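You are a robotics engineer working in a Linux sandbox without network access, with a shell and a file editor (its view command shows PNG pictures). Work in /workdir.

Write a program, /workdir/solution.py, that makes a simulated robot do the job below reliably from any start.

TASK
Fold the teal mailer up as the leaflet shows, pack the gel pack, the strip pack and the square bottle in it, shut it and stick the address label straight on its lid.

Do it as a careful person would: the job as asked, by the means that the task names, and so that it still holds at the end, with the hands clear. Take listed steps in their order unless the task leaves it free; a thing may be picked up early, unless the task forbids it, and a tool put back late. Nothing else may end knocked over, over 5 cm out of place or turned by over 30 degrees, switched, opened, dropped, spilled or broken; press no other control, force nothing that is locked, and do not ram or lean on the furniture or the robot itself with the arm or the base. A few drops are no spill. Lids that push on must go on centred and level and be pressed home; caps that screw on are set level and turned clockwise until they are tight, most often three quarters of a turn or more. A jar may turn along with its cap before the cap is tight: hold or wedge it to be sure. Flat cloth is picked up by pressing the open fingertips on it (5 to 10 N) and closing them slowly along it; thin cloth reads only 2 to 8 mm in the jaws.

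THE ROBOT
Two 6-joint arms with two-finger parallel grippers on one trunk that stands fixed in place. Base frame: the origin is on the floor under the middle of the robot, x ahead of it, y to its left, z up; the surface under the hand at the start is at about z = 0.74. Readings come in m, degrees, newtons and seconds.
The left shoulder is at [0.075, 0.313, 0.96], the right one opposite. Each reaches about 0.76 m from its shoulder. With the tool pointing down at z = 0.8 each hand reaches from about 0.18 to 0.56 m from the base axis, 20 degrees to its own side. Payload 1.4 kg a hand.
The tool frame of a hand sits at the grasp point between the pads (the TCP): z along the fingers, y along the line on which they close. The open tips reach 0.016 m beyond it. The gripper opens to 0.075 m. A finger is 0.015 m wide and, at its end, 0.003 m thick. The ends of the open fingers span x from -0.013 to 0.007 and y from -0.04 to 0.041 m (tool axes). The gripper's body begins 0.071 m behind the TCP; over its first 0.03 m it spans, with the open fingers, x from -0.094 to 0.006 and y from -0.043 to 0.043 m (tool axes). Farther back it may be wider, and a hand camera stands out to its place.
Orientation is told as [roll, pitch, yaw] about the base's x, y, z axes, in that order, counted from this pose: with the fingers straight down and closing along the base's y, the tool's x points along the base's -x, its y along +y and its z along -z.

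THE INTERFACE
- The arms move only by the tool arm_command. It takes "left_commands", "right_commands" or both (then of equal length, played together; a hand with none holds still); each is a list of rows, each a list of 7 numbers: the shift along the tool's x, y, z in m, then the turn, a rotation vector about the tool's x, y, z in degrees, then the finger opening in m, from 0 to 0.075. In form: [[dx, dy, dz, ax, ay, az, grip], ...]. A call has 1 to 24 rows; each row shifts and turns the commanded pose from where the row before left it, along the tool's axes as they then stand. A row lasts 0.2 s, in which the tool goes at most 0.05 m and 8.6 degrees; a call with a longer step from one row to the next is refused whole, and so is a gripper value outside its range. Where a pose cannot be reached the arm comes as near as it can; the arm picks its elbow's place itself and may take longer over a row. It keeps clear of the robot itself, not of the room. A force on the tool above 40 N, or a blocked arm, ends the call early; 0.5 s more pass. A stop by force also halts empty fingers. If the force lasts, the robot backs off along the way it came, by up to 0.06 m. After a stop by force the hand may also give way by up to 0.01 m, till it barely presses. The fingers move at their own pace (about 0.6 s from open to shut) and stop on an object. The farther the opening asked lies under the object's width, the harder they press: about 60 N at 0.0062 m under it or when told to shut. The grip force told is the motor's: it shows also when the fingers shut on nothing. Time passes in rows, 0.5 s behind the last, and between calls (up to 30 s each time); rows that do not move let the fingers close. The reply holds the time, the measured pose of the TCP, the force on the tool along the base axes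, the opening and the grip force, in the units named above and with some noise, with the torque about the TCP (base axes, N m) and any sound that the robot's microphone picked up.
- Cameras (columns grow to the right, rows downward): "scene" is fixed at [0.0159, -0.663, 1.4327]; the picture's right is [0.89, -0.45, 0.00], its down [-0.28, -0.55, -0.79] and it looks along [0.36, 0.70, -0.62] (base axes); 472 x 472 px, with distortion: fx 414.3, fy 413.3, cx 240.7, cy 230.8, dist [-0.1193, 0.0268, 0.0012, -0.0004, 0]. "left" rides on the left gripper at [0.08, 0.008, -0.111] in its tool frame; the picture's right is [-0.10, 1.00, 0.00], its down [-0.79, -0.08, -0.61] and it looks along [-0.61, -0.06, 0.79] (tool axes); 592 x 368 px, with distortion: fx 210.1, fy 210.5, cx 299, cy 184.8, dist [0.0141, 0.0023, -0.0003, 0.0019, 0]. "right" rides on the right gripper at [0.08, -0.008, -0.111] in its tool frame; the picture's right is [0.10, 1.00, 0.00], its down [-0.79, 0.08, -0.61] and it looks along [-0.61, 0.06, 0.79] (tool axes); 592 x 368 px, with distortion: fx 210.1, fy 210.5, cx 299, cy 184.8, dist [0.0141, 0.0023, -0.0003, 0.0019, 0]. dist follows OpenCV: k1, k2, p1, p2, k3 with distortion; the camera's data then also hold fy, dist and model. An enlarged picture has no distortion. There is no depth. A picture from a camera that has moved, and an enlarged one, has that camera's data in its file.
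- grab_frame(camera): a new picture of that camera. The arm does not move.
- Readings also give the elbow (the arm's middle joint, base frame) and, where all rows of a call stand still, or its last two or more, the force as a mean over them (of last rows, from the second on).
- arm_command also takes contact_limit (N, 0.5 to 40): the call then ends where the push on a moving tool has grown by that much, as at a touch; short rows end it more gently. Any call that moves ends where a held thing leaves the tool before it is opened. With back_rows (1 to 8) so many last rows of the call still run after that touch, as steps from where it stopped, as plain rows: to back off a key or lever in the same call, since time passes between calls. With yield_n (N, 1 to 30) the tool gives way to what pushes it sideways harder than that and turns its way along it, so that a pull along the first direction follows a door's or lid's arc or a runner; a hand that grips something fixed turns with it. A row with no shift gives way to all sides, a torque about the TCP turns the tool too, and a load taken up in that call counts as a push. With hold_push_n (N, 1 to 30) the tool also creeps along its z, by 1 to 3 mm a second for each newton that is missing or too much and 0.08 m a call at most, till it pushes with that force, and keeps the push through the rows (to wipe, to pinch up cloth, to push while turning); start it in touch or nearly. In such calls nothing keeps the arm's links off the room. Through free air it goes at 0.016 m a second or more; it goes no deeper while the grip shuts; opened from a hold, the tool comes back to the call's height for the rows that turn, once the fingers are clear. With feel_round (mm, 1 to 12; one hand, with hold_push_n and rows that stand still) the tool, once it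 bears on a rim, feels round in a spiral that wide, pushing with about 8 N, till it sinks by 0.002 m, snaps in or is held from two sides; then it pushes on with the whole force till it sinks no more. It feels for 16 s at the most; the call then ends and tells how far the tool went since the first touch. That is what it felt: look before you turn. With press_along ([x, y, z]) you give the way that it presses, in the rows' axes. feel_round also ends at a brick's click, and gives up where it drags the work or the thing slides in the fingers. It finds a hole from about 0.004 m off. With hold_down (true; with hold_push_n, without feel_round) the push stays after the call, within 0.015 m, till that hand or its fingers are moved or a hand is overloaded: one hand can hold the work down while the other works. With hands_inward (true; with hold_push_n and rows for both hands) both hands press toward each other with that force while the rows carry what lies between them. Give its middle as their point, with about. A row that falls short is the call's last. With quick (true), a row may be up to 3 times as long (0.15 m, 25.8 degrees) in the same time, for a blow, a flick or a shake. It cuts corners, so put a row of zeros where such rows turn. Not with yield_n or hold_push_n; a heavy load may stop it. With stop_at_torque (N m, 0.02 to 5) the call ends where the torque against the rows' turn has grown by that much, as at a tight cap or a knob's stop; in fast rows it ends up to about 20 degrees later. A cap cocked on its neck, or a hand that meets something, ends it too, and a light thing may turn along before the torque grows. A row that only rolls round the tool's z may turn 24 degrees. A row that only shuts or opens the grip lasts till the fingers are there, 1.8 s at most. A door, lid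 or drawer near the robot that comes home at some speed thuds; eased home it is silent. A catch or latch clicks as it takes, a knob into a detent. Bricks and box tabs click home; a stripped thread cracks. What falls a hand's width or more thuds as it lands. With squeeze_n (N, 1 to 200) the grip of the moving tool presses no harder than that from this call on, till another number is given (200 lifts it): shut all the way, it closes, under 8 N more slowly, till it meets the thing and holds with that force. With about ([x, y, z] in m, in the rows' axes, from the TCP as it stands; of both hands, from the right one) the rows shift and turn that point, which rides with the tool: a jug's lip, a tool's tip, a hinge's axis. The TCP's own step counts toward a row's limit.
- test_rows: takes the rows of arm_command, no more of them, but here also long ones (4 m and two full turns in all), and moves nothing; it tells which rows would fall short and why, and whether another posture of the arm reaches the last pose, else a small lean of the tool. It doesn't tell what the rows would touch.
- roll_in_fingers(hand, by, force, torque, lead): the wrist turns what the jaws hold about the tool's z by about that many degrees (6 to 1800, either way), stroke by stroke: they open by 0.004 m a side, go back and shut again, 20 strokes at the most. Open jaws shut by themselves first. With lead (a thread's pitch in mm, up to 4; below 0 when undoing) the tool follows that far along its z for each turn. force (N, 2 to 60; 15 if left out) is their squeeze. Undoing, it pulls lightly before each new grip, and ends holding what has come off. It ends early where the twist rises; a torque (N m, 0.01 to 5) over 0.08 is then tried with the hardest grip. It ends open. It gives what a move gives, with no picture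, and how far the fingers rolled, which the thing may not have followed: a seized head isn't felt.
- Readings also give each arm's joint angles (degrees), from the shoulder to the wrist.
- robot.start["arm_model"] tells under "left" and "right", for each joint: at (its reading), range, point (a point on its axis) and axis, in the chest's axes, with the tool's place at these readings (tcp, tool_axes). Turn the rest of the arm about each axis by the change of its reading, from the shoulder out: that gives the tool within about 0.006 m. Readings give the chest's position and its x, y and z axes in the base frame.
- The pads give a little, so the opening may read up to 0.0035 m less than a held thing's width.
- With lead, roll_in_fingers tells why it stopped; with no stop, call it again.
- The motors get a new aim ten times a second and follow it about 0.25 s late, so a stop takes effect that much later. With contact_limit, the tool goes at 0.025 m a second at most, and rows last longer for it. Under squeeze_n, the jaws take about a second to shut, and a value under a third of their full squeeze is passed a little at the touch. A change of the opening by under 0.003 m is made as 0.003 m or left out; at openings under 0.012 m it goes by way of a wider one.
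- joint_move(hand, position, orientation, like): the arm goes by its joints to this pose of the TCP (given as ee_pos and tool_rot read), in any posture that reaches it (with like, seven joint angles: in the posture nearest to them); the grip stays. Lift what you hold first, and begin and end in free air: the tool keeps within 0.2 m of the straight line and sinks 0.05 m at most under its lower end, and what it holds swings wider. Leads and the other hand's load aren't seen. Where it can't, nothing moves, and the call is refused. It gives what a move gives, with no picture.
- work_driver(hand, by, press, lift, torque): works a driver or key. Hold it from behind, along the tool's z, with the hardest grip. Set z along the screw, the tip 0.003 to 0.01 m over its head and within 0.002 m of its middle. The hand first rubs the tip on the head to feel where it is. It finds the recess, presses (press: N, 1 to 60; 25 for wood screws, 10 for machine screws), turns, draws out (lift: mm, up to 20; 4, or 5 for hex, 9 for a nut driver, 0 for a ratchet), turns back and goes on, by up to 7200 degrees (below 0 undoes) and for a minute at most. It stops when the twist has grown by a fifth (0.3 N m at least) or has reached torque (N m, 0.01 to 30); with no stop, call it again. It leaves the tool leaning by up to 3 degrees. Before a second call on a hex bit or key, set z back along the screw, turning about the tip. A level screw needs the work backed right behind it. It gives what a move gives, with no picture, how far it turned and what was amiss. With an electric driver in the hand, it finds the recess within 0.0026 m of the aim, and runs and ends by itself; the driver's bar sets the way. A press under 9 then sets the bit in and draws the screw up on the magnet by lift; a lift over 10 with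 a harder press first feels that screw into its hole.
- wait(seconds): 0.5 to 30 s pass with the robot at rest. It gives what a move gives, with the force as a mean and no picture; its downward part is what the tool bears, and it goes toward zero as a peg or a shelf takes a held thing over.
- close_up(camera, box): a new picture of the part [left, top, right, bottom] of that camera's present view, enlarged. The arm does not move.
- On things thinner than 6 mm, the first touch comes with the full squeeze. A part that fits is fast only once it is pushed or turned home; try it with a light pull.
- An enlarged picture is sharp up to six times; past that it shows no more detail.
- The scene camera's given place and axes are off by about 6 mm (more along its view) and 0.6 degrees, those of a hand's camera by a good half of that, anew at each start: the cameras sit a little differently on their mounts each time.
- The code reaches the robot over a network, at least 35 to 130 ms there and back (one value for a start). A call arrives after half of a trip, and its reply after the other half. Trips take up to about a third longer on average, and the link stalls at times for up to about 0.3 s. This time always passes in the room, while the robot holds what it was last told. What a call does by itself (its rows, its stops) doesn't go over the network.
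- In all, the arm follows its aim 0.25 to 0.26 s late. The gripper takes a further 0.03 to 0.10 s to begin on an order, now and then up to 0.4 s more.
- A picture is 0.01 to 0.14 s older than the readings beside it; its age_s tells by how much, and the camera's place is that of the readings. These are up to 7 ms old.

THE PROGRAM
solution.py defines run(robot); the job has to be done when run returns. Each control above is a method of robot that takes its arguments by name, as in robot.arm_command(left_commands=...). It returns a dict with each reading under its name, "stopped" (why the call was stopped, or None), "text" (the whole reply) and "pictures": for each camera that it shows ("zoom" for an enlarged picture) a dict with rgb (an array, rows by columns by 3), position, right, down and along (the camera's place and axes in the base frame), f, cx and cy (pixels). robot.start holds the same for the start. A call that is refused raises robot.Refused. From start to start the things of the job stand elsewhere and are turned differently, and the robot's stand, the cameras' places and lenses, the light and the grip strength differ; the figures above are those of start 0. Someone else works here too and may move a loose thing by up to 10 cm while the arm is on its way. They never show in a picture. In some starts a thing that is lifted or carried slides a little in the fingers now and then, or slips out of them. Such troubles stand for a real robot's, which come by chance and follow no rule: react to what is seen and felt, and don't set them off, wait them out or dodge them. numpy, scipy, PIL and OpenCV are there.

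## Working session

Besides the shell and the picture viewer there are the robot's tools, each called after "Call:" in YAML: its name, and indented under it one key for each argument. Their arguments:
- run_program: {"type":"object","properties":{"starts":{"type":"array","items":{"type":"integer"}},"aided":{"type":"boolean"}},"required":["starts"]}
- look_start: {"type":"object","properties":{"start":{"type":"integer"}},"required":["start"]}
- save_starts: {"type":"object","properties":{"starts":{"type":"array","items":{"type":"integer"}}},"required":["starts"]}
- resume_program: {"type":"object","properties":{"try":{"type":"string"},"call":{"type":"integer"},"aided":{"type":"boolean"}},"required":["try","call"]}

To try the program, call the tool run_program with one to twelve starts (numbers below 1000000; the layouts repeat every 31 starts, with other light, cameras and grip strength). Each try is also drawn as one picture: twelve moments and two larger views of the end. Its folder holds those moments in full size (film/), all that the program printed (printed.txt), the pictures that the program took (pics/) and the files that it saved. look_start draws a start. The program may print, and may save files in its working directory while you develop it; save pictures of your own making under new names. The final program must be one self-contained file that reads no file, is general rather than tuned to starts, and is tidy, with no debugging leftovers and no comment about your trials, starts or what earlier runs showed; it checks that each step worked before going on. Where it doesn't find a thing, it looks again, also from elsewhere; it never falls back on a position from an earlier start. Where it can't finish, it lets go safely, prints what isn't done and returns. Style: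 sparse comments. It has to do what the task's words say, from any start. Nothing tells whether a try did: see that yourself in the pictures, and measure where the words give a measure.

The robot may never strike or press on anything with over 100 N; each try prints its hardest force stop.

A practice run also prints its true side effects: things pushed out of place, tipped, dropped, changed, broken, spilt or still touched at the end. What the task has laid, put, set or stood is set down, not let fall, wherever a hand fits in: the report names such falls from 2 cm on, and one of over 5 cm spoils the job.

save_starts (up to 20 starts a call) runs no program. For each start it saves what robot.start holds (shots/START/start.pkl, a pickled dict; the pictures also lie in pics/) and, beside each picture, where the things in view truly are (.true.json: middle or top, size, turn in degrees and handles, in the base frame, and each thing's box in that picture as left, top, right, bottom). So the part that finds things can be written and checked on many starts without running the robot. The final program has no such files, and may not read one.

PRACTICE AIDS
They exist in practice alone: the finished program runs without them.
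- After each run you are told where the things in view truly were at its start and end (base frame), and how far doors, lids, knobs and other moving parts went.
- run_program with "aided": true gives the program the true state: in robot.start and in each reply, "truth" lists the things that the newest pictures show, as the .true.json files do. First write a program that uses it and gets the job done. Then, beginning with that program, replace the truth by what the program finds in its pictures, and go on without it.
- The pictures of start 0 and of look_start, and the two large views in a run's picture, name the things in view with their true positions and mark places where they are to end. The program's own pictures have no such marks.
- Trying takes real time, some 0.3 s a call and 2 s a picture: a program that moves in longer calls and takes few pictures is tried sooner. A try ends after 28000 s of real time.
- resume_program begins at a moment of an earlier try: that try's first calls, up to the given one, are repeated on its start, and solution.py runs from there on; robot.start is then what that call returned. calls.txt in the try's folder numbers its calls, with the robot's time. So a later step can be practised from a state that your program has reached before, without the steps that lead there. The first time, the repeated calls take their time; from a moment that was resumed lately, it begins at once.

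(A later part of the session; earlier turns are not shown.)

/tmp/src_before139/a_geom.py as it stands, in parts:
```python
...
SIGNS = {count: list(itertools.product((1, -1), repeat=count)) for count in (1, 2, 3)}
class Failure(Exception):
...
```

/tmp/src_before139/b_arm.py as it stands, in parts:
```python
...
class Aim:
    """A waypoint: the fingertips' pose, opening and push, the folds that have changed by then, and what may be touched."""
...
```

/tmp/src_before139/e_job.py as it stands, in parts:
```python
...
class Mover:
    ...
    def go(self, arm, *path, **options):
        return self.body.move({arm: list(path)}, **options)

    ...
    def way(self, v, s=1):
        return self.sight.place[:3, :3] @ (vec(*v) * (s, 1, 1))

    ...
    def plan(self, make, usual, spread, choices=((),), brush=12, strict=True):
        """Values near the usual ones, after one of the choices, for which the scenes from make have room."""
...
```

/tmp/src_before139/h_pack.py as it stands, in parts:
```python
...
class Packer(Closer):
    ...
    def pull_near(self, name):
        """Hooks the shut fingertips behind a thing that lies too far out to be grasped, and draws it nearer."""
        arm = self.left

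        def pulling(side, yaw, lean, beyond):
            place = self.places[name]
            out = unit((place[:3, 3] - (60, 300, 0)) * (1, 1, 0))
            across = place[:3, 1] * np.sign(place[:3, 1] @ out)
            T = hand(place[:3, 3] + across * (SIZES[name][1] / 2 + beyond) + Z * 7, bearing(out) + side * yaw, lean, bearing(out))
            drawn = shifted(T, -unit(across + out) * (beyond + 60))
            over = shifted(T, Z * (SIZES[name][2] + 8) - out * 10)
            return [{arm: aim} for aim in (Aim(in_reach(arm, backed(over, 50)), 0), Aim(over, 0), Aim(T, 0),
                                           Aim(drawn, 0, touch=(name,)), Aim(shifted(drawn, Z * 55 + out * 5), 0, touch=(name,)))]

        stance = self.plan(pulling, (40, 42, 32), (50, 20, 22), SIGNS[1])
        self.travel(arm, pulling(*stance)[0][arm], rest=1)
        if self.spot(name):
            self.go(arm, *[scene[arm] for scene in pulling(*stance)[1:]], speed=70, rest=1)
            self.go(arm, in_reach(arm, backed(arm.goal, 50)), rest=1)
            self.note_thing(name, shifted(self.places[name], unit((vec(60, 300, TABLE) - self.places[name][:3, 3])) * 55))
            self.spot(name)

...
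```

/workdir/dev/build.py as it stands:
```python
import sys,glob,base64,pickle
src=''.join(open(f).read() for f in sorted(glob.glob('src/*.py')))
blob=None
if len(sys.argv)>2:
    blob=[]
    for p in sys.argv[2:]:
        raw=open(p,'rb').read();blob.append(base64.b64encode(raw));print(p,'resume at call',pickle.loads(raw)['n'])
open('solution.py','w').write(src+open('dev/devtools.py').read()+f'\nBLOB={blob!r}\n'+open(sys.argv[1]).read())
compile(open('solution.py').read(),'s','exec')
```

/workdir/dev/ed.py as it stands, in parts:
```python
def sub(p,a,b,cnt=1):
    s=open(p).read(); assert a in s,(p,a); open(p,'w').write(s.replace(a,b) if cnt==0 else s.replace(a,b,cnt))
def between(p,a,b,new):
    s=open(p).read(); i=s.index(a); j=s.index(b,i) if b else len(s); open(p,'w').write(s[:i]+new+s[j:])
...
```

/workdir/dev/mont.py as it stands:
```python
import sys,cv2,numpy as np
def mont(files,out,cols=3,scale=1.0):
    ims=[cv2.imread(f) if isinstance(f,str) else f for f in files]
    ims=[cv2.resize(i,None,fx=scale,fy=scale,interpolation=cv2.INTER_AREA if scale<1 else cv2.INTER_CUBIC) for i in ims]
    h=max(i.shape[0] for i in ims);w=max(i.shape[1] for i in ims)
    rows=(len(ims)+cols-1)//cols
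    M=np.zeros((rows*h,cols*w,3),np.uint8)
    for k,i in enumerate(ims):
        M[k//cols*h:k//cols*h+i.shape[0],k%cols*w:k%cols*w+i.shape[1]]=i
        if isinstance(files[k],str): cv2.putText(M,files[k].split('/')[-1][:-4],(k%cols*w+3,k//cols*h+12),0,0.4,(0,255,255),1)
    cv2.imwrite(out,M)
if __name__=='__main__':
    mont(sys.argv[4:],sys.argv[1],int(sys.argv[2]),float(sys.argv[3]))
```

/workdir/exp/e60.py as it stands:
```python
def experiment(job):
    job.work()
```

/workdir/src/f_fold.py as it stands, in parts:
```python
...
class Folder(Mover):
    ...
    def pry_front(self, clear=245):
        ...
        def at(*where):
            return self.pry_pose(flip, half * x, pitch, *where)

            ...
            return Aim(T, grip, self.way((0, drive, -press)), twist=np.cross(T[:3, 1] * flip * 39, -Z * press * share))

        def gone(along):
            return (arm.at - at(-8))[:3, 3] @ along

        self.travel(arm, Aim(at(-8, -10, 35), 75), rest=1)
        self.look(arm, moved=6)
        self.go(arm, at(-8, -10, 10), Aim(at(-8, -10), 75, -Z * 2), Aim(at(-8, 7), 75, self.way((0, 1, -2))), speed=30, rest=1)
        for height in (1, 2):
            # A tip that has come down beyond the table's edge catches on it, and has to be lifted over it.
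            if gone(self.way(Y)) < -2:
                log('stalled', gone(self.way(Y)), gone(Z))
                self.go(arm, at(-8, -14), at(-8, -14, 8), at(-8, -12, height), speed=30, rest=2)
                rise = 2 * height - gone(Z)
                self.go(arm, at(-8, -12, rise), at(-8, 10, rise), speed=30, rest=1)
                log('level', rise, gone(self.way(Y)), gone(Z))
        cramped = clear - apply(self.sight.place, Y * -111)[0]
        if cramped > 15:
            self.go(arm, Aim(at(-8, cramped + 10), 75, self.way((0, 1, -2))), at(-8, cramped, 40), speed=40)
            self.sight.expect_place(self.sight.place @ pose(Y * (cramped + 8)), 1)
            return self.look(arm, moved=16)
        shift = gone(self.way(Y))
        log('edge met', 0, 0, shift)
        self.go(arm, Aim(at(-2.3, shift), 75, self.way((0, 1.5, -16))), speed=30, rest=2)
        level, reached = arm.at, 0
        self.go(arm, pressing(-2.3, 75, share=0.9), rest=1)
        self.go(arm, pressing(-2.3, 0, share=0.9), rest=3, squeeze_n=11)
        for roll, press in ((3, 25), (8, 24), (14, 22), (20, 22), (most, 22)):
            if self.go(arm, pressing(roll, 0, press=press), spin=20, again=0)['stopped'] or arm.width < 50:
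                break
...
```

```bash
cd /workdir; cat > /tmp/p.py <<'EOF'
exec(open('/workdir/dev/ed.py').read())
p='/workdir/src/f_fold.py'
between(p,"        for height in (1, 2):","        cramped = clear","""        for height in (1, 2.2):
            # A tip that sticks on the table, or catches on its edge, is eased back and brought up to the card in the air.
            if gone() < -2:
                log('stalled', gone(), (arm.at - at(-8))[2, 3])
                self.go(arm, Aim(at(-8, gone() - 2), 75, -Z * 2), at(-8, -14, 8), at(-8, -12, height), at(-8, 8, height),
                        speed=30, rest=1)
                log('level', gone(), (arm.at - at(-8))[2, 3])
""")
sub(p,"""        def gone(along):
            return (arm.at - at(-8))[:3, 3] @ along
""","""        def gone():
            return (arm.at - at(-8))[:3, 3] @ self.way(Y)
""")
sub(p,"shift = gone(self.way(Y))","shift = gone()")
p='/workdir/src/h_pack.py'
sub(p,"""        stance = self.plan(pulling, (40, 42, 32), (50, 20, 22), SIGNS[1])
""","""        try:
            stance = self.plan(pulling, (40, 42, 32), (50, 20, 22), SIGNS[1])
        except NoRoom:
            raise Failure(f'the {name} lies out of reach') from None
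""")
EOF
python3 /tmp/p.py; sed -n '/def pry_front/,/def front_aims/p' src/f_fold.py; cat src/j_label.py
```

```text
    def pry_front(self, clear=245):
        """Catches the front wall's edge with one fingertip and levers it up about the other, which holds the floor down."""
        def prying(side, flip, half, x, pitch, roll):
            return [{self.arm_at(side): Aim(self.pry_pose(flip, half * x, pitch, *where), 75, -Z * press, touch=family('front'))}
                    for where, press in (((-8, -10, 35), 0), ((0,), 20), ((roll,), 20))]

        side, flip, half, x, pitch, most = self.plan(prying, (45, 0, 28), (22, 22, 8), SIGNS[3])
        arm = self.arm_at(side)

        def at(*where):
            return self.pry_pose(flip, half * x, pitch, *where)

        def pressing(roll, grip, drive=6, press=25, share=1.0):
            T = about(apply(level, Y * flip * 37.5), self.way(-X) * (roll + 2.3)) @ level
            return Aim(T, grip, self.way((0, drive, -press)), twist=np.cross(T[:3, 1] * flip * 39, -Z * press * share))

        def gone():
            return (arm.at - at(-8))[:3, 3] @ self.way(Y)

        self.travel(arm, Aim(at(-8, -10, 35), 75), rest=1)
        self.look(arm, moved=6)
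        self.go(arm, at(-8, -10, 10), Aim(at(-8, -10), 75, -Z * 2), Aim(at(-8, 7), 75, self.way((0, 1, -2))), speed=30, rest=1)
        for height in (1, 2.2):
            # A tip that sticks on the table, or catches on its edge, is eased back and brought up to the card in the air.
            if gone() < -2:
                log('stalled', gone(), (arm.at - at(-8))[2, 3])
                self.go(arm, Aim(at(-8, gone() - 2), 75, -Z * 2), at(-8, -14, 8), at(-8, -12, height), at(-8, 8, height),
                        speed=30, rest=1)
                log('level', gone(), (arm.at - at(-8))[2, 3])
        cramped = clear - apply(self.sight.place, Y * -111)[0]
        if cramped > 15:
            self.go(arm, Aim(at(-8, cramped + 10), 75, self.way((0, 1, -2))), at(-8, cramped, 40), speed=40)
            self.sight.expect_place(self.sight.place @ pose(Y * (cramped + 8)), 1)
            return self.look(arm, moved=16)
        shift = gone()
        log('edge met', 0, 0, shift)
        self.go(arm, Aim(at(-2.3, shift), 75, self.way((0, 1.5, -16))), speed=30, rest=2)
        level, reached = arm.at, 0
        self.go(arm, pressing(-2.3, 75, share=0.9), rest=1)
        self.go(arm, pressing(-2.3, 0, share=0.9), rest=3, squeeze_n=11)
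        for roll, press in ((3, 25), (8, 24), (14, 22), (20, 22), (most, 22)):
            if self.go(arm, pressing(roll, 0, press=press), spin=20, again=0)['stopped'] or arm.width < 50:
                break
            reached = roll
        log('pry', reached, arm.width)
        self.go(arm, Aim(pressing(reached, 0).T, 75, -Z * 12), rest=3, squeeze_n=200)
        self.go(arm, pressing(reached, 0).T, at(0, -5, 45))
        front = self.sight.folds['front']
        self.sight.expect('front', max(front, 0.5 * (front + 1.2 * reached - 8)), 5)
        self.sight.expect_place(self.sight.place @ pose(Y * max(0, shift)), 1)
        self.look(arm, moved=8)

    def front_aims(self, flip, along, slant):


# ---------------------------------------------------------------- the label
# Its frame: y runs from the edge that stands off the feeder to the top of the text.

LABEL_PLACE = flat(20, 0, 0, 58.5)
LABEL_CORNERS = np.array([(46, -46, 0), (46, 46, 0), (-46, 46, 0), (-46, -46, 0)], float)
DIAGONAL, ACROSS = unit((-1, 1, 0)), unit((1, 1, 0))
SHUT_BOX = np.vstack([block((-99.8, 99.8), (-55.5, 55.5), (0,)), block((-99.8, 99.8), (-52.5, 55.5), (59.5,))])


def along_outline(corners, count=14):
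    return np.vstack([np.linspace(a, b, count + 2)[1:-1] for a, b in zip(corners, np.roll(corners, -1, 0))])


def filled(mask):
    """The largest part of a mask, without its holes."""
    out = np.zeros(mask.shape, 'u1')
    contours = cv2.findContours(mask.astype('u1'), cv2.RETR_EXTERNAL, cv2.CHAIN_APPROX_NONE)[0]
    return cv2.drawContours(out, sorted(contours, key=cv2.contourArea)[-1:], -1, 1, -1)


def label_pixels(shot, expected):
    """The bright patch at and round the place where the label is expected."""
    core, near = (np.zeros(shot.light.shape, 'u1') for _ in range(2))
    for mask, scale in ((core, 0.7), (near, 1.7)):
        corners = apply(expected, LABEL_CORNERS * scale)
        cv2.fillConvexPoly(mask, np.clip(shot.project(corners), -2000, 2000).astype('i4'), 1)
    white = shot.kinds['white'] & (shot.masked < 0.5)
    if (white & (core > 0)).sum() < 0.1 * core.sum() + 1:
        return core * 0
    bright = cv2.blur(shot.light, (3, 3)) > 0.8 * np.percentile(shot.light[white & (core > 0)], 70)
    patch = shot.kinds['white'] & morph(morph(bright, cv2.MORPH_OPEN, 2), cv2.MORPH_CLOSE, 17) & (near > 0)
    count, parts = cv2.connectedComponents(morph(patch, cv2.MORPH_OPEN, 13).astype('u1'))
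    return filled(parts == 1 + np.bincount(parts[core > 0], minlength=count + 1)[1:].argmax())


def fit_outline(views, outline, spread, least_shown=0.5):
    """Values that lay an outline on the masks' borders in the views (shot, mask, hidden), and the share that agrees."""
    fields = [cv2.blur(cv2.distanceTransform(1 - mask, cv2.DIST_L2, 5) - cv2.distanceTransform(mask, cv2.DIST_L2, 5), (3, 3))
              for _, mask, _ in views]

    def misses(u):
        points = outline(u * spread)
        return np.concatenate([sample(field, shot.project(points)) * apply(inv(shot.T), points)[:, 2] / shot.picture['f']
                               for (shot, _, _), field in zip(views, fields)])

    u = np.zeros(len(spread))
    for reach in (16, 12, 8, 6, 4, 3, 2, 1.5, 1.5):
        shown = np.concatenate([shot.within(uv) & (sample(hidden, uv) < 0.5)
                                for shot, _, hidden in views for uv in [shot.project(outline(u * spread))]])
        r, J = misses(u), slopes(misses, u)
        w = shown / (1 + (r / reach) ** 2) ** 2 / reach ** 2
        u = u - np.linalg.solve(np.eye(len(u)) + J.T @ (J * w[:, None]), u + J.T @ (w * r))
    return u * spread, (abs(misses(u))[shown] < 2).sum() / max(shown.sum(), least_shown * len(shown))


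def drooping(points, along, across):
    """Points of the label where it hangs from its first corner."""
    return points - Z * (along * (points @ DIAGONAL / 130 + 0.5) ** 2 + across * (points @ ACROSS / 65) ** 2)[:, None]


class Corner:
    """A pinch on the right corner of the label's free edge."""
    AT, SLOPE = vec(33, -31, 0), 27

    def __init__(self, flip, slant, bend):
        self.bend = bend
        self.ahead = vec(-sin(slant), cos(slant), 0)
        self.local = pose(self.AT, np.c_[np.cross(flip * Z, self.ahead), flip * Z, self.ahead])

    def lifting(self, label, bend, shift, twist=0, pull=0, grip=0):
        """The corner bent up, twisted in its own plane, and moved along and off the label."""
        T = label @ pose((0, *shift)) @ about(self.AT + Y * 16, X * -bend) @ about(self.AT, Z * -twist) @ self.local
        return Aim(T, grip, Z * pull, touch=(LABEL,))

    def reaching(self, label, back):
        """The open fingers level with the label's free edge."""
        aim = self.lifting(label, self.bend, (-16 * (1 - cos(self.bend)), -16 * sin(self.bend) + 3), grip=28)
        aim.T = shifted(aim.T, label[:3, :3] @ self.ahead * -back)
        return aim

    def prising(self, label, twist, pull):
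        """The twist makes the glue let go from the side edge on, under a pull too light to tip the feeder."""
        return [self.lifting(label, 55, shift, twist * turned, pull * pulled) for shift, turned, pulled in (
            ((0, 0), 0.4, 0.75), ((2, 4), 1, 1), ((6, 14), 1, 0.5), ((10, 25), 0.7, 0), ((18, 38), 0.3, 0))]

    def leaving(self, label):
        return [self.lifting(label, bend, shift) for bend, shift in ((55, (25, 50)), (48, (30, 85)), (40, (25, 120)))]

    def over(self, lid, height):
        """The held label's pose, with the pinch this high over its place and the drooping top edge level."""
        return shifted(lid, Z * height) @ about(self.AT, X * -self.SLOPE) @ about(self.AT, Y * 5)


class Labeller(Packer):
    # Over the lid: the left fingertips' x, y and height, and the hand's yaw and lean.
    VIEWS = (20, 0, 170, 90, 22), (-90, 10, 150, 70, 25)
    LAID = 9

    def on_lid(self, x, y, z, yaw, lean, toward=0, press=0):
        return Aim(self.sight.place @ hand((x, y, z), yaw, lean, toward), 0, -Z * press, touch=NAMES)

    def box_in(self, shot):
        """Where the shut mailer stands by one picture, and the share of its outline that agrees."""
        place = self.sight.place
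        rim = along_outline(SHUT_BOX[cv2.convexHull(shot.project(apply(place, SHUT_BOX)).astype('f4'), returnPoints=False)[:, 0]])
        hidden = np.maximum(shot.masked, morph(shot.label, cv2.MORPH_DILATE, 9))
        mask = filled(morph(shot.card + shot.label > 0, cv2.MORPH_CLOSE, 13))
        values, share = fit_outline([(shot, mask, hidden)], lambda v: apply(place @ flat(*v), rim), vec(8, 8, 4, 1.5), 0.25)
        return place @ flat(*values), share

    def watch(self, label):
        """Two pictures of the shut mailer from above; each camera's pose is put right by the mailer's outline."""
        def viewing(*values):
            return [{self.left: self.on_lid(*values)}]

        shots, places = [], []
        for view in self.VIEWS:
            self.travel(self.left, self.plan_scenes(viewing, view, (20, 15, 20, 20, 15))[0][self.left], rest=2)
            shot = self.sight.zoom('left', apply(self.sight.place, np.vstack([SHUT_BOX, SHUT_BOX * (0.8, 1, 2)])), 14)
            self.finder.sort_pixels(shot)
            keep_shots(self, 'watch', [shot])
            shot.label = label_pixels(shot, self.sight.place @ LABEL_PLACE if label is None else label)
            place, share = self.box_in(shot)
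            log('box', share, (inv(self.sight.place) @ place)[:3, 3], bearing((inv(self.sight.place) @ place)[:, 0]))
            if share < 0.4:
                return None
            shots.append(shot)
            places.append(place)
        self.sight.expect_place(blend(*places, 0.5), 2)
        for shot, place in zip(shots, places):
            shot.T = self.sight.place @ inv(place) @ shot.T
        return shots

    def watch_box(self, label=None):
        for _ in range(3):
            shots = self.watch(label)
            if shots:
                return shots
            self.sight.expect_place(self.covering([self.sight.shoot('left'), self.sight.shoot('scene')]), 6)
        raise Failure('the mailer does not look shut')

    def lid_angle(self, shots):
        """The fold of the lid at which its print looks alike from both sides."""
        def likeness(angle):
            points = apply(self.lid_frame(angle), block(np.arange(-92, -25, 0.7), np.arange(135, 210, 0.7), (-HALF,)))
            return np.corrcoef([sample(shot.light, shot.project(points)) for shot in shots])[0, 1]

        return max(range(60, 100), key=likeness)

    def press_lid(self, x, most):
        """Presses on the lid near its front edge, rocking a little, till it is down."""
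        arm = self.right

        def pressing(yaw, lean, toward):
            return [{arm: self.on_lid(x, -34, z, yaw, lean, toward, press)} for z, press in ((115, 0), (85, 0), (59.5, 5))]

        above, near, down = (scene[arm] for scene in self.plan_scenes(pressing, (90, 12, 180), (60, 12, 60)))
        self.travel(arm, above, near)
        self.go(arm, down, speed=30, rest=2)
        for press in np.linspace(7, most, 3):
            if arm.at[2, 3] > TABLE + 62:
                self.go(arm, *[Aim(shifted(down.T, self.way(d)), 0, -Z * press * share) for d, share in (
                    (X * 9, 0.5), (X * -9, 1), (Y * 9, 0.5), (Y * -6, 1), (Y * 0, 1))], speed=40, rest=3)
                snap(self, 'repress', ('left',), arm=arm)
        self.go(arm, down, rest=10)
        self.go(arm, near, above, speed=60)
        self.park(arm)

    def make_sure_shut(self):
        for x, most in ((0, 12), (-45, 15), (45, 18), (0, 22), (None, None)):
            angle = self.lid_angle(self.watch_box())
            log('lid', angle, ang('lid'))
            if angle > 90:
                return
            if x is None or angle < 68:
                raise Failure('the lid does not go down')
            self.park(self.left)
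            self.press_lid(x, most)

    def label_in(self, shots, expected, spread):
        """The label's frame and corners as the pictures show them, or None."""
        def frame(v):
            return turned @ about(Corner.AT, v[3:6]) @ pose(v[:3])

        rim, views = along_outline(LABEL_CORNERS), [(shot, shot.label, shot.masked) for shot in shots]
        for angle in (0, -15, 15, -30, 30):
            turned = expected @ about(Corner.AT, Z * angle)
            values, share = fit_outline(views, lambda v: apply(frame(v), drooping(rim, *v[6:])), spread)
            log('label', angle, share, values)
            if share > 0.55:
                return frame(values), apply(frame(values), drooping(LABEL_CORNERS, *values[6:]))

    def spot_label(self):
        arm = self.right
        for _ in range(5):
            old = self.places[LABEL]
            out = old[:2, 3] - (60, -300)
            lean = np.interp(np.linalg.norm(out), (420, 560), (8, 24))
            self.travel(arm, Aim(in_reach(arm, hand(old[:3, 3] + Z * 70, bearing(out), lean), 18), 75), rest=2)
            shots = [self.glance(arm)]
            keep_shots(self, 'feeder', shots)
            if not self.find(LABEL, shots, old):
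                self.seek(LABEL)
            elif np.linalg.norm((self.places[LABEL] - old)[:3, 3]) < 30:
                return self.places[LABEL]
        raise Failure('the label is not to be seen')

    def nudged(self, angle):
        return self.sight.place @ about(X * -140, Z * angle)

    def nudge(self, angle):
        """The open fingers push the shut mailer by its front edge, away from the robot and round to the left."""
        arm = self.left
        aims = [Aim(self.nudged(a) @ hand((15, y, z), 90), 75) for a, y, z in (
            (0, -90, 90), (0, -90, 44), *((a, -71, 44) for a in np.linspace(0, angle, 5)), (angle, -88, 44), (angle, -95, 95))]
        self.travel(arm, aims[0])
        self.go(arm, *aims[1:], speed=35)
        self.sight.expect_place(self.nudged(angle), 8)
        self.watch_box()
        log('nudged', angle, err(self))
        self.park(arm)

    def pull_label(self, corner, label):
        arm = self.right
        self.travel(arm, corner.reaching(label, 45), rest=2)
        self.go(arm, corner.reaching(label, 0), speed=60, rest=2)
        snap(self, 'reached', ('right',), arm=arm)
        for twist, pull in ((15, 4), (20, 6), (20, 9)):
            self.go(arm, corner.lifting(label, corner.bend, (0, -3)), speed=40, rest=3)
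            self.go(arm, *corner.prising(label, twist, pull), speed=25, spin=20, rest=2)
            log('prised', twist, arm.force, arm.lag, SPY.truth.get('label feeder'))
            if arm.force[2] < 6.5:
                self.go(arm, *corner.leaving(label), speed=35, rest=2)
                snap(self, 'peeled', ('right',), arm=arm)
                return
        self.go(arm, corner.lifting(label, corner.bend, (0, -3)), speed=40)
        self.let_go(arm, 28)
        raise Failure('the label does not come off its feeder')

    def peel_label(self):
        arm, label = self.right, self.spot_label()

        def labelling(flip, slant, bend, angle=0):
            corner = Corner(flip, slant, bend)
            laid = corner.over(self.nudged(abs(angle)) @ LABEL_PLACE, self.LAID) @ corner.local
            return [{arm: aim} for aim in (corner.reaching(label, 45), corner.reaching(label, 0), corner.prising(label, 15, 4)[1],
                                           corner.leaving(label)[-1], Aim(shifted(laid, Z * 80), 0), Aim(laid, 0, touch=NAMES),
                                           Aim(backed(laid, 35), 12, touch=NAMES))]

        for bearable in (0, 0.3):
            *stance, angle = self.plan(labelling, (5, 32, 1), (32, 12, 27), SIGNS[1], strict=False)
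            if abs(angle) < 3 or np.square(self.wants(labelling(*stance))).sum() < bearable:
                break
            self.nudge(min(abs(angle) + 4, 27))
            label = self.spot_label()
        corner = Corner(*self.plan(labelling, (5, 32), (32, 12), SIGNS[1]))
        self.pull_label(corner, label)
        hover = corner.over(self.sight.place @ LABEL_PLACE, 75) @ corner.local
        self.go(arm, *joint_line(arm, arm.goal, shifted(hover, Z * 45)), hover, speed=100, rest=2)
        return corner

    def held_label(self, corner):
        held = self.right.at @ inv(corner.local)
        return self.label_in(self.watch_box(held @ about(Corner.AT, ACROSS * -12)), held, vec(8, 8, 5, 10, 10, 10, 15, 8))

    def lay_label(self, corner):
        """Brings the label's top edge over its place, sets it down there and lowers the rest; False if none is held."""
        arm, seen = self.right, self.held_label(corner)
        for _ in range(2):
            # The pinch can hold a fold in the label. It springs out as the fingers ease, while the glue keeps it on them.
            if seen is None or seen[1][1:3, 2].mean() > arm.at[2, 3] - 38:
                self.go(arm, Aim(arm.goal, 5), rest=3)
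                self.go(arm, Aim(arm.goal, 0), rest=3)
                seen = self.held_label(corner)
        if seen is None:
            return False
        for left in range(5, -1, -1):
            (frame, corners), lid = seen, self.sight.place @ LABEL_PLACE
            edge, pivot = corners[1:3].mean(0), apply(lid, Y * 46)
            level = self.way(Y) * np.degrees(unit(corners[1] - corners[2])[2])
            # Lying flat, the label will be turned as its frame is twisted about the upright.
            *_, z, w = Rotation.from_matrix(lid[:3, :3].T @ turn(level) @ frame[:3, :3]).as_quat()
            twist = level + Z * (1.8 - wrap(2 * bearing((w, z))))
            start, pinch = pose(pivot - edge) @ about(edge, twist) @ arm.at, apply(inv(frame), arm.at[:3, 3])
            log('hover', apply(inv(lid), corners).ravel(), self.sight.place[:3, :3].T @ twist, pinch, label_truth(self))
            if not left or np.linalg.norm((pivot - edge)[:2]) < 2.5 and np.linalg.norm(twist) < 1.5 and edge[2] < pivot[2] + 18:
                break
            self.go(arm, shifted(start, Z * 11), speed=40, rest=2)
            seen = self.held_label(corner)
            if seen is None:
                break
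        save(self, 'hover')
        self.go(arm, shifted(start, Z * 6), start, speed=15, rest=1)
        snap(self, 'touch', ('left',), arm=arm); log(label_truth(self))
        ends = [(x, np.hypot(46 - y, z), bearing((46 - y, z)))
                for x, y, z in (apply(inv(lid), start[:3, 3]), (pinch[0] - 0.7, pinch[1] + 1, self.LAID))]
        self.go(arm, *[pose(apply(lid, (x, 46 - r * cos(a), r * sin(a))), start) for x, r, a in np.linspace(*ends, 7)],
                speed=20, rest=2)
        snap(self, 'laid', ('left',), arm=arm); log(label_truth(self))
        return True

    def label_miss(self, give):
        """How the label's top edge lies from where it belongs, or None; the label may stand off the lid by some give."""
        shots = self.watch_box()
        place = self.sight.place @ LABEL_PLACE
        seen = self.label_in(shots, place, vec(7, 7, give, give, give, 5, 1, 1))
        if seen:
            right, left = apply(inv(place), seen[1][1:3])
            log('miss', (right + left) / 2 - Y * 46, bearing(right - left), label_truth(self))
            return flat(*(right + left)[:2] / 2, bearing(right - left), 0) @ pose(Y * -46)

    def straighten_label(self):
        """Slides the pinched label, which lies but loosely on the lid, till it is in its place."""
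        arm, start, last = self.right, self.right.goal, np.inf
        for _ in range(3):
            miss = self.label_miss(3)
            size = np.inf if miss is None else np.linalg.norm(apply(miss, LABEL_CORNERS) - LABEL_CORNERS, axis=1).max()
            if size > 0.85 * last:
                self.go(arm, start, speed=15, spin=5, rest=2)
            if size < 5 or size >= 0.85 * last:
                return
            place, start, last = self.sight.place @ LABEL_PLACE, arm.goal, size
            self.go(arm, place @ inv(place @ miss) @ start, speed=15, spin=5, rest=2)

    def release_label(self):
        arm, helper = self.right, self.left

        def pinning(x, y, *stance):
            return [{helper: self.on_lid(x, y, z, *stance, press)} for z, press in ((95, 0), (66, 0), (58.5, 7))]

        above, near, pinned = (scene[helper] for scene in self.plan_scenes(pinning, (10, 8, 55, 22, 15), (14, 20, 50, 15, 50)))
        self.travel(helper, above, near)
        self.go(helper, pinned.T, pinned, speed=25, rest=1)
        self.go(arm, Aim(shifted(arm.goal, Z * 4), 12), rest=3)
        snap(self, 'open', ('left',), arm=arm)
        self.go(arm, backed(arm.goal, 35), speed=40)
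        snap(self, 'out', ('left',), arm=arm); log(label_truth(self))
        self.go(arm, shifted(arm.goal, Z * 50))
        self.go(helper, pinned.T, above, speed=60)

    def smooth_label(self):
        """One hand holds the mailer down while the other strokes the label, from its middle outward."""
        arm, holder = self.right, self.left

        def stroke(x, y, yaw, lean):
            return self.on_lid(x, y, 58.5, yaw, lean, yaw + 90, 4)

        def stroking(yaw, lean, *holding):
            held = self.on_lid(-68, 0, 58.5, *holding, 11)
            return [{holder: held, arm: stroke(x, y, yaw, lean)} for x, y in ((-20, 0), (60, 38), (60, -38))]

        stance = self.plan(stroking, (90, 15, 70, 28, 0), (20, 12, 40, 12, 40))
        held = stroking(*stance)[0][holder]
        self.travel(holder, Aim(shifted(held.T, Z * 35), 0), shifted(held.T, Z * 8))
        self.go(holder, held.T, held, speed=30)
        middle = stroke(20, 0, *stance[:2]).T
        self.travel(arm, Aim(shifted(middle, Z * 35), 0))
        for s in (1, -1):
            self.go(arm, shifted(middle, Z * 8), middle, speed=50)
            lanes = [(20 + 40 * x * (-1) ** k, s * 12.5 * k) for k in range(4) for x in (1, -1)]
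            self.go(arm, *[stroke(x, y, *stance[:2]) for x, y in [(20, 0)] + lanes], speed=50)
            snap(self, 'wiped', ('left',), arm=arm); log(label_truth(self))
            self.go(arm, arm.goal, shifted(arm.goal, Z * 25), speed=60)
        self.go(holder, held.T, shifted(held.T, Z * 35), speed=60)
        self.park(arm)

    def stick_label(self):
        for _ in range(3):
            if self.lay_label(self.peel_label()):
                break
            self.park(self.right)
        else:
            raise Failure('the label does not come off its feeder')
        self.straighten_label()
        self.release_label()
        self.smooth_label()
        miss = self.label_miss(1)
        self.park(self.left)
        if miss is None:
            raise Failure('the label is not to be seen on the lid')
        offset, skew = np.linalg.norm(miss[:2, 3]), bearing(miss[:, 0])
        log('done', miss[:2, 3], skew, label_truth(self))
        if abs(skew) > 4 or offset > 8:
            raise Failure(f'the label sits {offset:.0f} mm and {abs(skew):.0f} degrees off its place')


# ---------------------------------------------------------------- the job

class Job(Labeller):
    def stand_down(self):
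        """Sets down what is carried, opens both hands and draws them back."""
        if self.carried:
            with suppress(Failure, self.robot.Refused):
                self.put_back(*self.carried)
        for arm in (self.left, self.right):
            with suppress(Failure, self.robot.Refused):
                self.go(arm, Aim(arm.at), Aim(arm.at, min(75, max(36, arm.width + 10))), rest=2, squeeze_n=200)
        for arm in (self.left, self.right):
            with suppress(Failure, self.robot.Refused):
                self.go(arm, in_reach(arm, backed(arm.goal, 70)), speed=80)
                self.park(arm)

    def work(self):
        steps = [('find the things', self.survey), ('make room', self.make_room), ('fold the front wall', self.fold_front),
                 ('fold the back wall', self.fold_back), ('fold the side walls', self.fold_sides), ('pack', self.fill),
                 ('fold the lid in', self.close), ('see that it is shut', self.make_sure_shut),
                 ('stick the label straight', self.stick_label)]
        for k, (_, step) in enumerate(steps):
            try:
                step()
                save(self, step.__name__)
            except (Failure, self.robot.Refused) as trouble:
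                log(traceback.format_exc())
                print(f'Stopped: {trouble}. Not done: {", ".join(name for name, _ in steps[k:])}.')
                return self.stand_down()
        print('The mailer is folded, packed, shut and labelled.')


def run(robot):
    Job(robot).work()
```

```bash
cd /workdir; grep -n "def label_truth" -A12 dev/devtools.py | cut -c1-220; for d in runs/135_* runs/136_*; do s=${d##*start}; echo "$s: $(grep -E ' (miss|done) ' $d/log.txt | sed -E 's/^\[[0-9]+\] //; s/ +/ /g; s/\[ /[/g' | cut -c1-95 | tr '\n' ';')"; done | cut -c1-420
```

```text
131:def label_truth(job):
132-    t, m = SPY.fresh.get('address label'), SPY.truth.get('teal mailer lid')
133-    if not t: return 'no label'
134-    b = SPY.truth['teal mailer']
135-    return f"TRUE label {t['centre']} {t['yaw']} t{t['tilt']} {t['foot_top_z']} lid {m['centre']} {m.get('yaw')} {m['now']} box {b['centre']} {b['yaw']}"
136-def tab(job, arm, s, tag):
137-    job.sight.shoot(arm.name); f = true_folds(False); o, t, i = (f.get((n, s), 0) for n in ('outer', 'top', 'inner'))
138-    B = inv(job.sight.place); T = sided(s, B @ arm.at)
139-    log('tab', tag, f'o{o:.1f} t{t:.1f} i{i:.1f} x{98.3 + 58 * cos(o) + 6.7 * cos(o + t) + 57 * cos(o + t + i):.2f}', 'at', T[:3, 3], f'roll {np.degrees(np.arcsin(T[0, 2])):.1f}', 'F', B[:3, :3] @ arm.force * (s, 1, 
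140-def in_box():
141-    m = SPY.truth['teal mailer']; B = inv(flat(m['centre'][0] * 1000, m['centre'][1] * 1000, m['yaw']))
142-    return ' '.join(f"{n[:3]}{apply(B, np.array(t['centre']) * 1000).round()}{wrap(t['yaw'] - m['yaw'], 90):.0f}" for n, t in SPY.fresh.items() if n in SLOTS)
143-#END
124: miss [1.6 -1.2 2.2] 0.24 TRUE label [0.409, -0.026, 0.807] -77.0 t3 [0.797, 0.816] lid [0.406, ;miss [1.6 -1.5 1.9] 0.17 TRUE label [0.409, -0.026, 0.799] -77.0 t3 [0.797, 0.801] lid [0.406, ;done [1.7 -1.5] 0.17 TRUE label [0.409, -0.026, 0.799] -77.0 t3 [0.797, 0.801] lid [0.406, -0.0;
125: 
129: miss [1.5 1.2 2. ] 0.08 TRUE label [0.409, -0.017, 0.806] -82.0 t2 [0.797, 0.816] lid [0.408, 0;miss [1.9 -1.1 1.6] -0.61 TRUE label [0.409, -0.017, 0.799] -82.0 t3 [0.797, 0.801] lid [0.407,;done [1.4 -1.1] -0.61 TRUE label [0.409, -0.017, 0.799] -82.0 t3 [0.797, 0.801] lid [0.407, 0.0;
130: miss [1.5 0.7 1.7] 0.18 TRUE label [0.402, -0.028, 0.806] -89.0 t3 [0.797, 0.815] lid [0.401, -;miss [2. 1.2 1. ] -0.11 TRUE label [0.402, -0.027, 0.799] -89.0 t3 [0.797, 0.801] lid [0.401, -;done [1.9 1.2] -0.11 TRUE label [0.402, -0.027, 0.799] -89.0 t3 [0.797, 0.801] lid [0.401, -0.0;
132: miss [0.4 0. 1.7] -0.35 TRUE label [0.431, -0.024, 0.806] -78.0 t2 [0.797, 0.815] lid [0.426, -;miss [0.2 -0.3 1.8] -0.18 TRUE label [0.43, -0.023, 0.799] -78.0 t3 [0.797, 0.801] lid [0.426, ;done [0.1 -0.3] -0.18 TRUE label [0.43, -0.023, 0.799] -78.0 t3 [0.797, 0.801] lid [0.426, -0.0;
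133: miss [-1.9 4. 0.8] 3.31 TRUE label [0.386, -0.019, 0.808] -83.0 t3 [0.8, 0.816] lid [0.383, 0.0;miss [-3.5 2. 0.9] 0.43 TRUE label [0.383, -0.015, 0.808] -86.0 t3 [0.799, 0.817] lid [0.383, 0;miss [-4.2 -2.2 2.3] 0.24 TRUE label [0.382, -0.016, 0.799] -86.0 t3 [0.797, 0.802] lid [0.383,;done [-4. -2.2] 0.24 TRUE label [0.382, -0.016, 0.799] -86.0 t3 [0.797, 0.802] lid [0.383, 0.00;
134: miss [0.5 1.1 2.3] 1.77 TRUE label [0.39, -0.033, 0.806] -88.0 t3 [0.797, 0.814] lid [0.39, -0.;miss [0.8 -0.5 2.2] 1.1 TRUE label [0.39, -0.032, 0.799] -88.0 t3 [0.797, 0.801] lid [0.39, -0.;done [1.6 -0.5] 1.1 TRUE label [0.39, -0.032, 0.799] -88.0 t3 [0.797, 0.801] lid [0.39, -0.01, ;
135: miss [3.1 1. 2. ] 0.01 TRUE label [0.38, -0.026, 0.806] -88.0 t4 [0.797, 0.815] lid [0.379, -0.;miss [3.7 -0.2 1.2] -0.65 TRUE label [0.38, -0.027, 0.799] -88.0 t3 [0.797, 0.801] lid [0.379, ;done [3.2 -0.2] -0.65 TRUE label [0.38, -0.027, 0.799] -88.0 t3 [0.797, 0.801] lid [0.379, -0.0;
136: miss [3.3 -0.1 1.8] -0.57 TRUE label [0.392, -0.028, 0.806] -93.0 t3 [0.797, 0.815] lid [0.393,;miss [3.4 -0.7 1.7] -0.79 TRUE label [0.391, -0.028, 0.799] -93.0 t3 [0.797, 0.801] lid [0.392,;done [2.8 -0.7] -0.79 TRUE label [0.391, -0.028, 0.799] -93.0 t3 [0.797, 0.801] lid [0.392, -0.;
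137: miss [-0.4 -3. 2.6] -0.43 TRUE label [0.411, -0.03, 0.806] -78.0 t3 [0.797, 0.815] lid [0.41, -;miss [-0.5 -3.2 2.4] -0.36 TRUE label [0.411, -0.03, 0.799] -78.0 t3 [0.797, 0.802] lid [0.41, ;done [-0.8 -3.2] -0.36 TRUE label [0.411, -0.03, 0.799] -78.0 t3 [0.797, 0.802] lid [0.41, -0.0;
138: miss [2. -1.5 2.4] -0.21 TRUE label [0.41, -0.022, 0.806] -85.0 t3 [0.797, 0.815] lid [0.41, 0.;miss [2.5 -2.4 1.8] -0.91 TRUE label [0.409, -0.021, 0.799] -85.0 t3 [0.797, 0.801] lid [0.41, ;done [1.8 -2.3] -0.91 TRUE label [0.409, -0.021, 0.799] -85.0 t3 [0.797, 0.801] lid [0.41, 0.00;
139: miss [4.2 -2.1 1.5] -1.27 TRUE label [0.415, -0.027, 0.806] -82.0 t3 [0.797, 0.815] lid [0.413,;miss [3.8 -2. 2. ] -0.79 TRUE label [0.418, -0.021, 0.806] -80.0 t4 [0.797, 0.815] lid [0.416, ;miss [3.7 -2.3 2.2] -0.88 TRUE label [0.415, -0.024, 0.799] -81.0 t3 [0.797, 0.801] lid [0.414,;done [3. -2.3] -0.88 TRUE label [0.415, -0.024, 0.799] -81.0 t3 [0.797, 0.801] lid [0.414, 0.0,;
140: miss [-1.6 0.6 2.3] -0.36 TRUE label [0.385, -0.026, 0.806] -93.0 t3 [0.797, 0.815] lid [0.386,;miss [-1.2 -2. 1.9] -1.38 TRUE label [0.384, -0.026, 0.799] -93.0 t3 [0.797, 0.801] lid [0.386,;done [-2.3 -2. ] -1.38 TRUE label [0.384, -0.026, 0.799] -93.0 t3 [0.797, 0.801] lid [0.386, -0;
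142: miss [3.5 -0.6 1.9] -0.39 TRUE label [0.408, -0.022, 0.806] -83.0 t3 [0.797, 0.815] lid [0.407,;miss [3.8 -2.9 1.8] -0.9 TRUE label [0.407, -0.022, 0.799] -83.0 t3 [0.797, 0.801] lid [0.407, ;done [3.1 -2.9] -0.9 TRUE label [0.407, -0.022, 0.799] -83.0 t3 [0.797, 0.801] lid [0.407, 0.00;
143: 
144: miss [3.3 -3.8 2.4] 0.35 TRUE label [0.389, -0.031, 0.806] -84.0 t2 [0.798, 0.815] lid [0.392, ;miss [3.9 -2.9 1.7] -0.13 TRUE label [0.393, -0.024, 0.806] -84.0 t3 [0.797, 0.814] lid [0.395,;miss [4. -4.9 1.5] -0.64 TRUE label [0.389, -0.027, 0.799] -84.0 t3 [0.796, 0.801] lid [0.391, ;done [3.5 -4.9] -0.64 TRUE label [0.389, -0.027, 0.799] -84.0 t3 [0.796, 0.801] lid [0.391, -0.;
146: miss [-0.7 0.6 2.8] -0.32 TRUE label [0.381, -0.033, 0.806] -92.0 t3 [0.797, 0.815] lid [0.381,;miss [-0.1 -0.7 1.7] -1.05 TRUE label [0.38, -0.033, 0.799] -92.0 t3 [0.797, 0.801] lid [0.381,;done [-0.9 -0.7] -1.05 TRUE label [0.38, -0.033, 0.799] -92.0 t3 [0.797, 0.801] lid [0.381, -0.;
147: miss [3.3 -1.8 3.1] 0.16 TRUE label [0.392, -0.041, 0.806] -86.0 t3 [0.797, 0.815] lid [0.393, ;miss [3.8 -2.3 1.9] -0.34 TRUE label [0.392, -0.04, 0.799] -86.0 t3 [0.797, 0.801] lid [0.392, ;done [3.5 -2.3] -0.34 TRUE label [0.392, -0.04, 0.799] -86.0 t3 [0.797, 0.801] lid [0.392, -0.0;
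149: miss [-4.1 4.7 3.1] 2.78 TRUE label [0.386, -0.029, 0.809] -88.0 t4 [0.8, 0.818] lid [0.383, -0;miss [-0.9 0.9 2.9] -0.41 TRUE label [0.381, -0.03, 0.809] -90.0 t4 [0.799, 0.818] lid [0.383, ;miss [-1.6 -4. 1.8] -0.52 TRUE label [0.379, -0.029, 0.799] -90.0 t3 [0.796, 0.801] lid [0.383,;done [-2. -4.] -0.52 TRUE label [0.379, -0.029, 0.799] -90.0 t3 [0.796, 0.801] lid [0.383, -0.0;
150: miss [0.6 -0.6 1.9] 0.95 TRUE label [0.396, -0.025, 0.806] -85.0 t3 [0.797, 0.814] lid [0.397, ;miss [0.9 -2.7 1.6] 0.51 TRUE label [0.396, -0.024, 0.799] -84.0 t3 [0.797, 0.801] lid [0.397, ;done [1.3 -2.7] 0.51 TRUE label [0.396, -0.024, 0.799] -84.0 t3 [0.797, 0.801] lid [0.397, -0.0;
151: miss [3.1 0.4 2.4] 0.47 TRUE label [0.402, -0.031, 0.806] -85.0 t3 [0.797, 0.815] lid [0.401, -;miss [3.7 -1. 2.2] -0.38 TRUE label [0.402, -0.031, 0.799] -85.0 t3 [0.797, 0.802] lid [0.4, -0;done [3.4 -1. ] -0.38 TRUE label [0.402, -0.031, 0.799] -85.0 t3 [0.797, 0.802] lid [0.4, -0.00;
152: miss [2.3 -0.6 2.1] -0.23 TRUE label [0.424, -0.03, 0.806] -81.0 t2 [0.797, 0.815] lid [0.421, ;miss [2. -1.2 2.1] -0.26 TRUE label [0.423, -0.03, 0.799] -81.0 t3 [0.797, 0.801] lid [0.421, -;done [1.8 -1.2] -0.26 TRUE label [0.423, -0.03, 0.799] -81.0 t3 [0.797, 0.801] lid [0.421, -0.0;
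153: miss [0.8 0.1 2.3] 1.21 TRUE label [0.39, -0.036, 0.806] -91.0 t3 [0.797, 0.815] lid [0.392, -0;miss [1.8 -1.5 1.3] -0.12 TRUE label [0.39, -0.036, 0.799] -91.0 t3 [0.797, 0.801] lid [0.392, ;done [1.7 -1.5] -0.12 TRUE label [0.39, -0.036, 0.799] -91.0 t3 [0.797, 0.801] lid [0.392, -0.0;
156: miss [0.1 3.9 0.5] 0.27 TRUE label [0.388, -0.033, 0.809] -90.0 t2 [0.799, 0.818] lid [0.386, -;miss [-0.6 1.8 1.7] -0.56 TRUE label [0.388, -0.033, 0.799] -91.0 t3 [0.797, 0.801] lid [0.386,;done [-1. 1.8] -0.56 TRUE label [0.388, -0.033, 0.799] -91.0 t3 [0.797, 0.801] lid [0.386, -0.0;
```

```bash
cd /workdir; rm -f pics/m.png; a=$(ls runs/138_start1017/pics/*zoom.png | tail -2); b=$(ls runs/138_start1018/pics/*zoom.png | tail -2); python3 dev/mont.py pics/m.png 2 0.9 $a $b; cat runs/138_start101[78]/printed.txt
```

```text
The mailer is folded, packed, shut and labelled.
The mailer is folded, packed, shut and labelled.
```

View /workdir/pics/m.png

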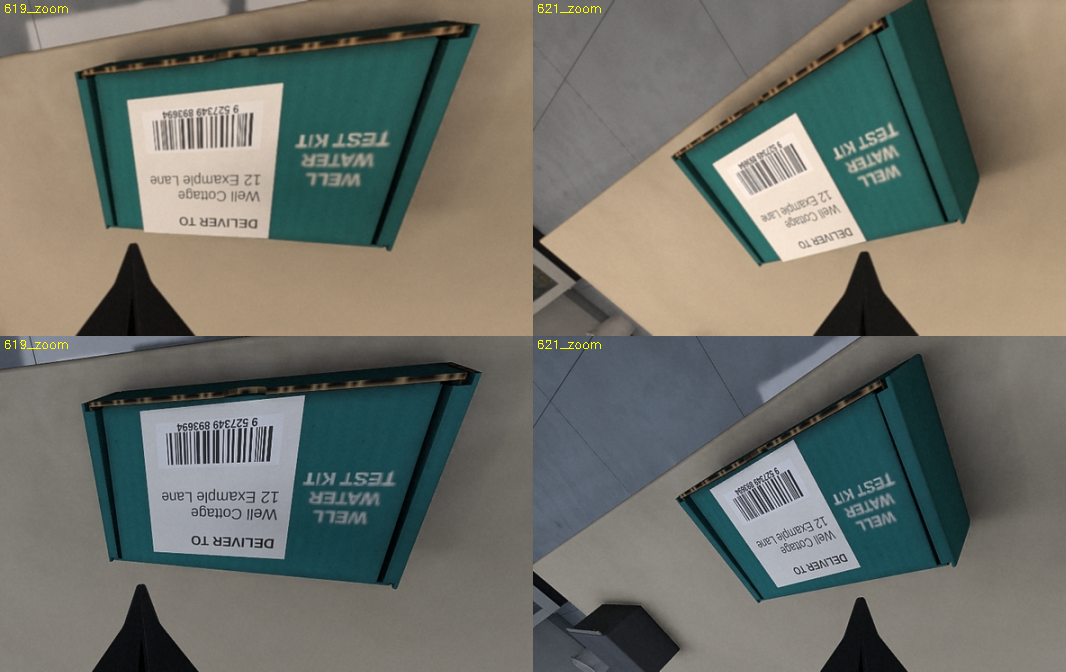

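```bash
cd /workdir; python3 dev/build.py exp/e60.py
```

```text
(no output)
```

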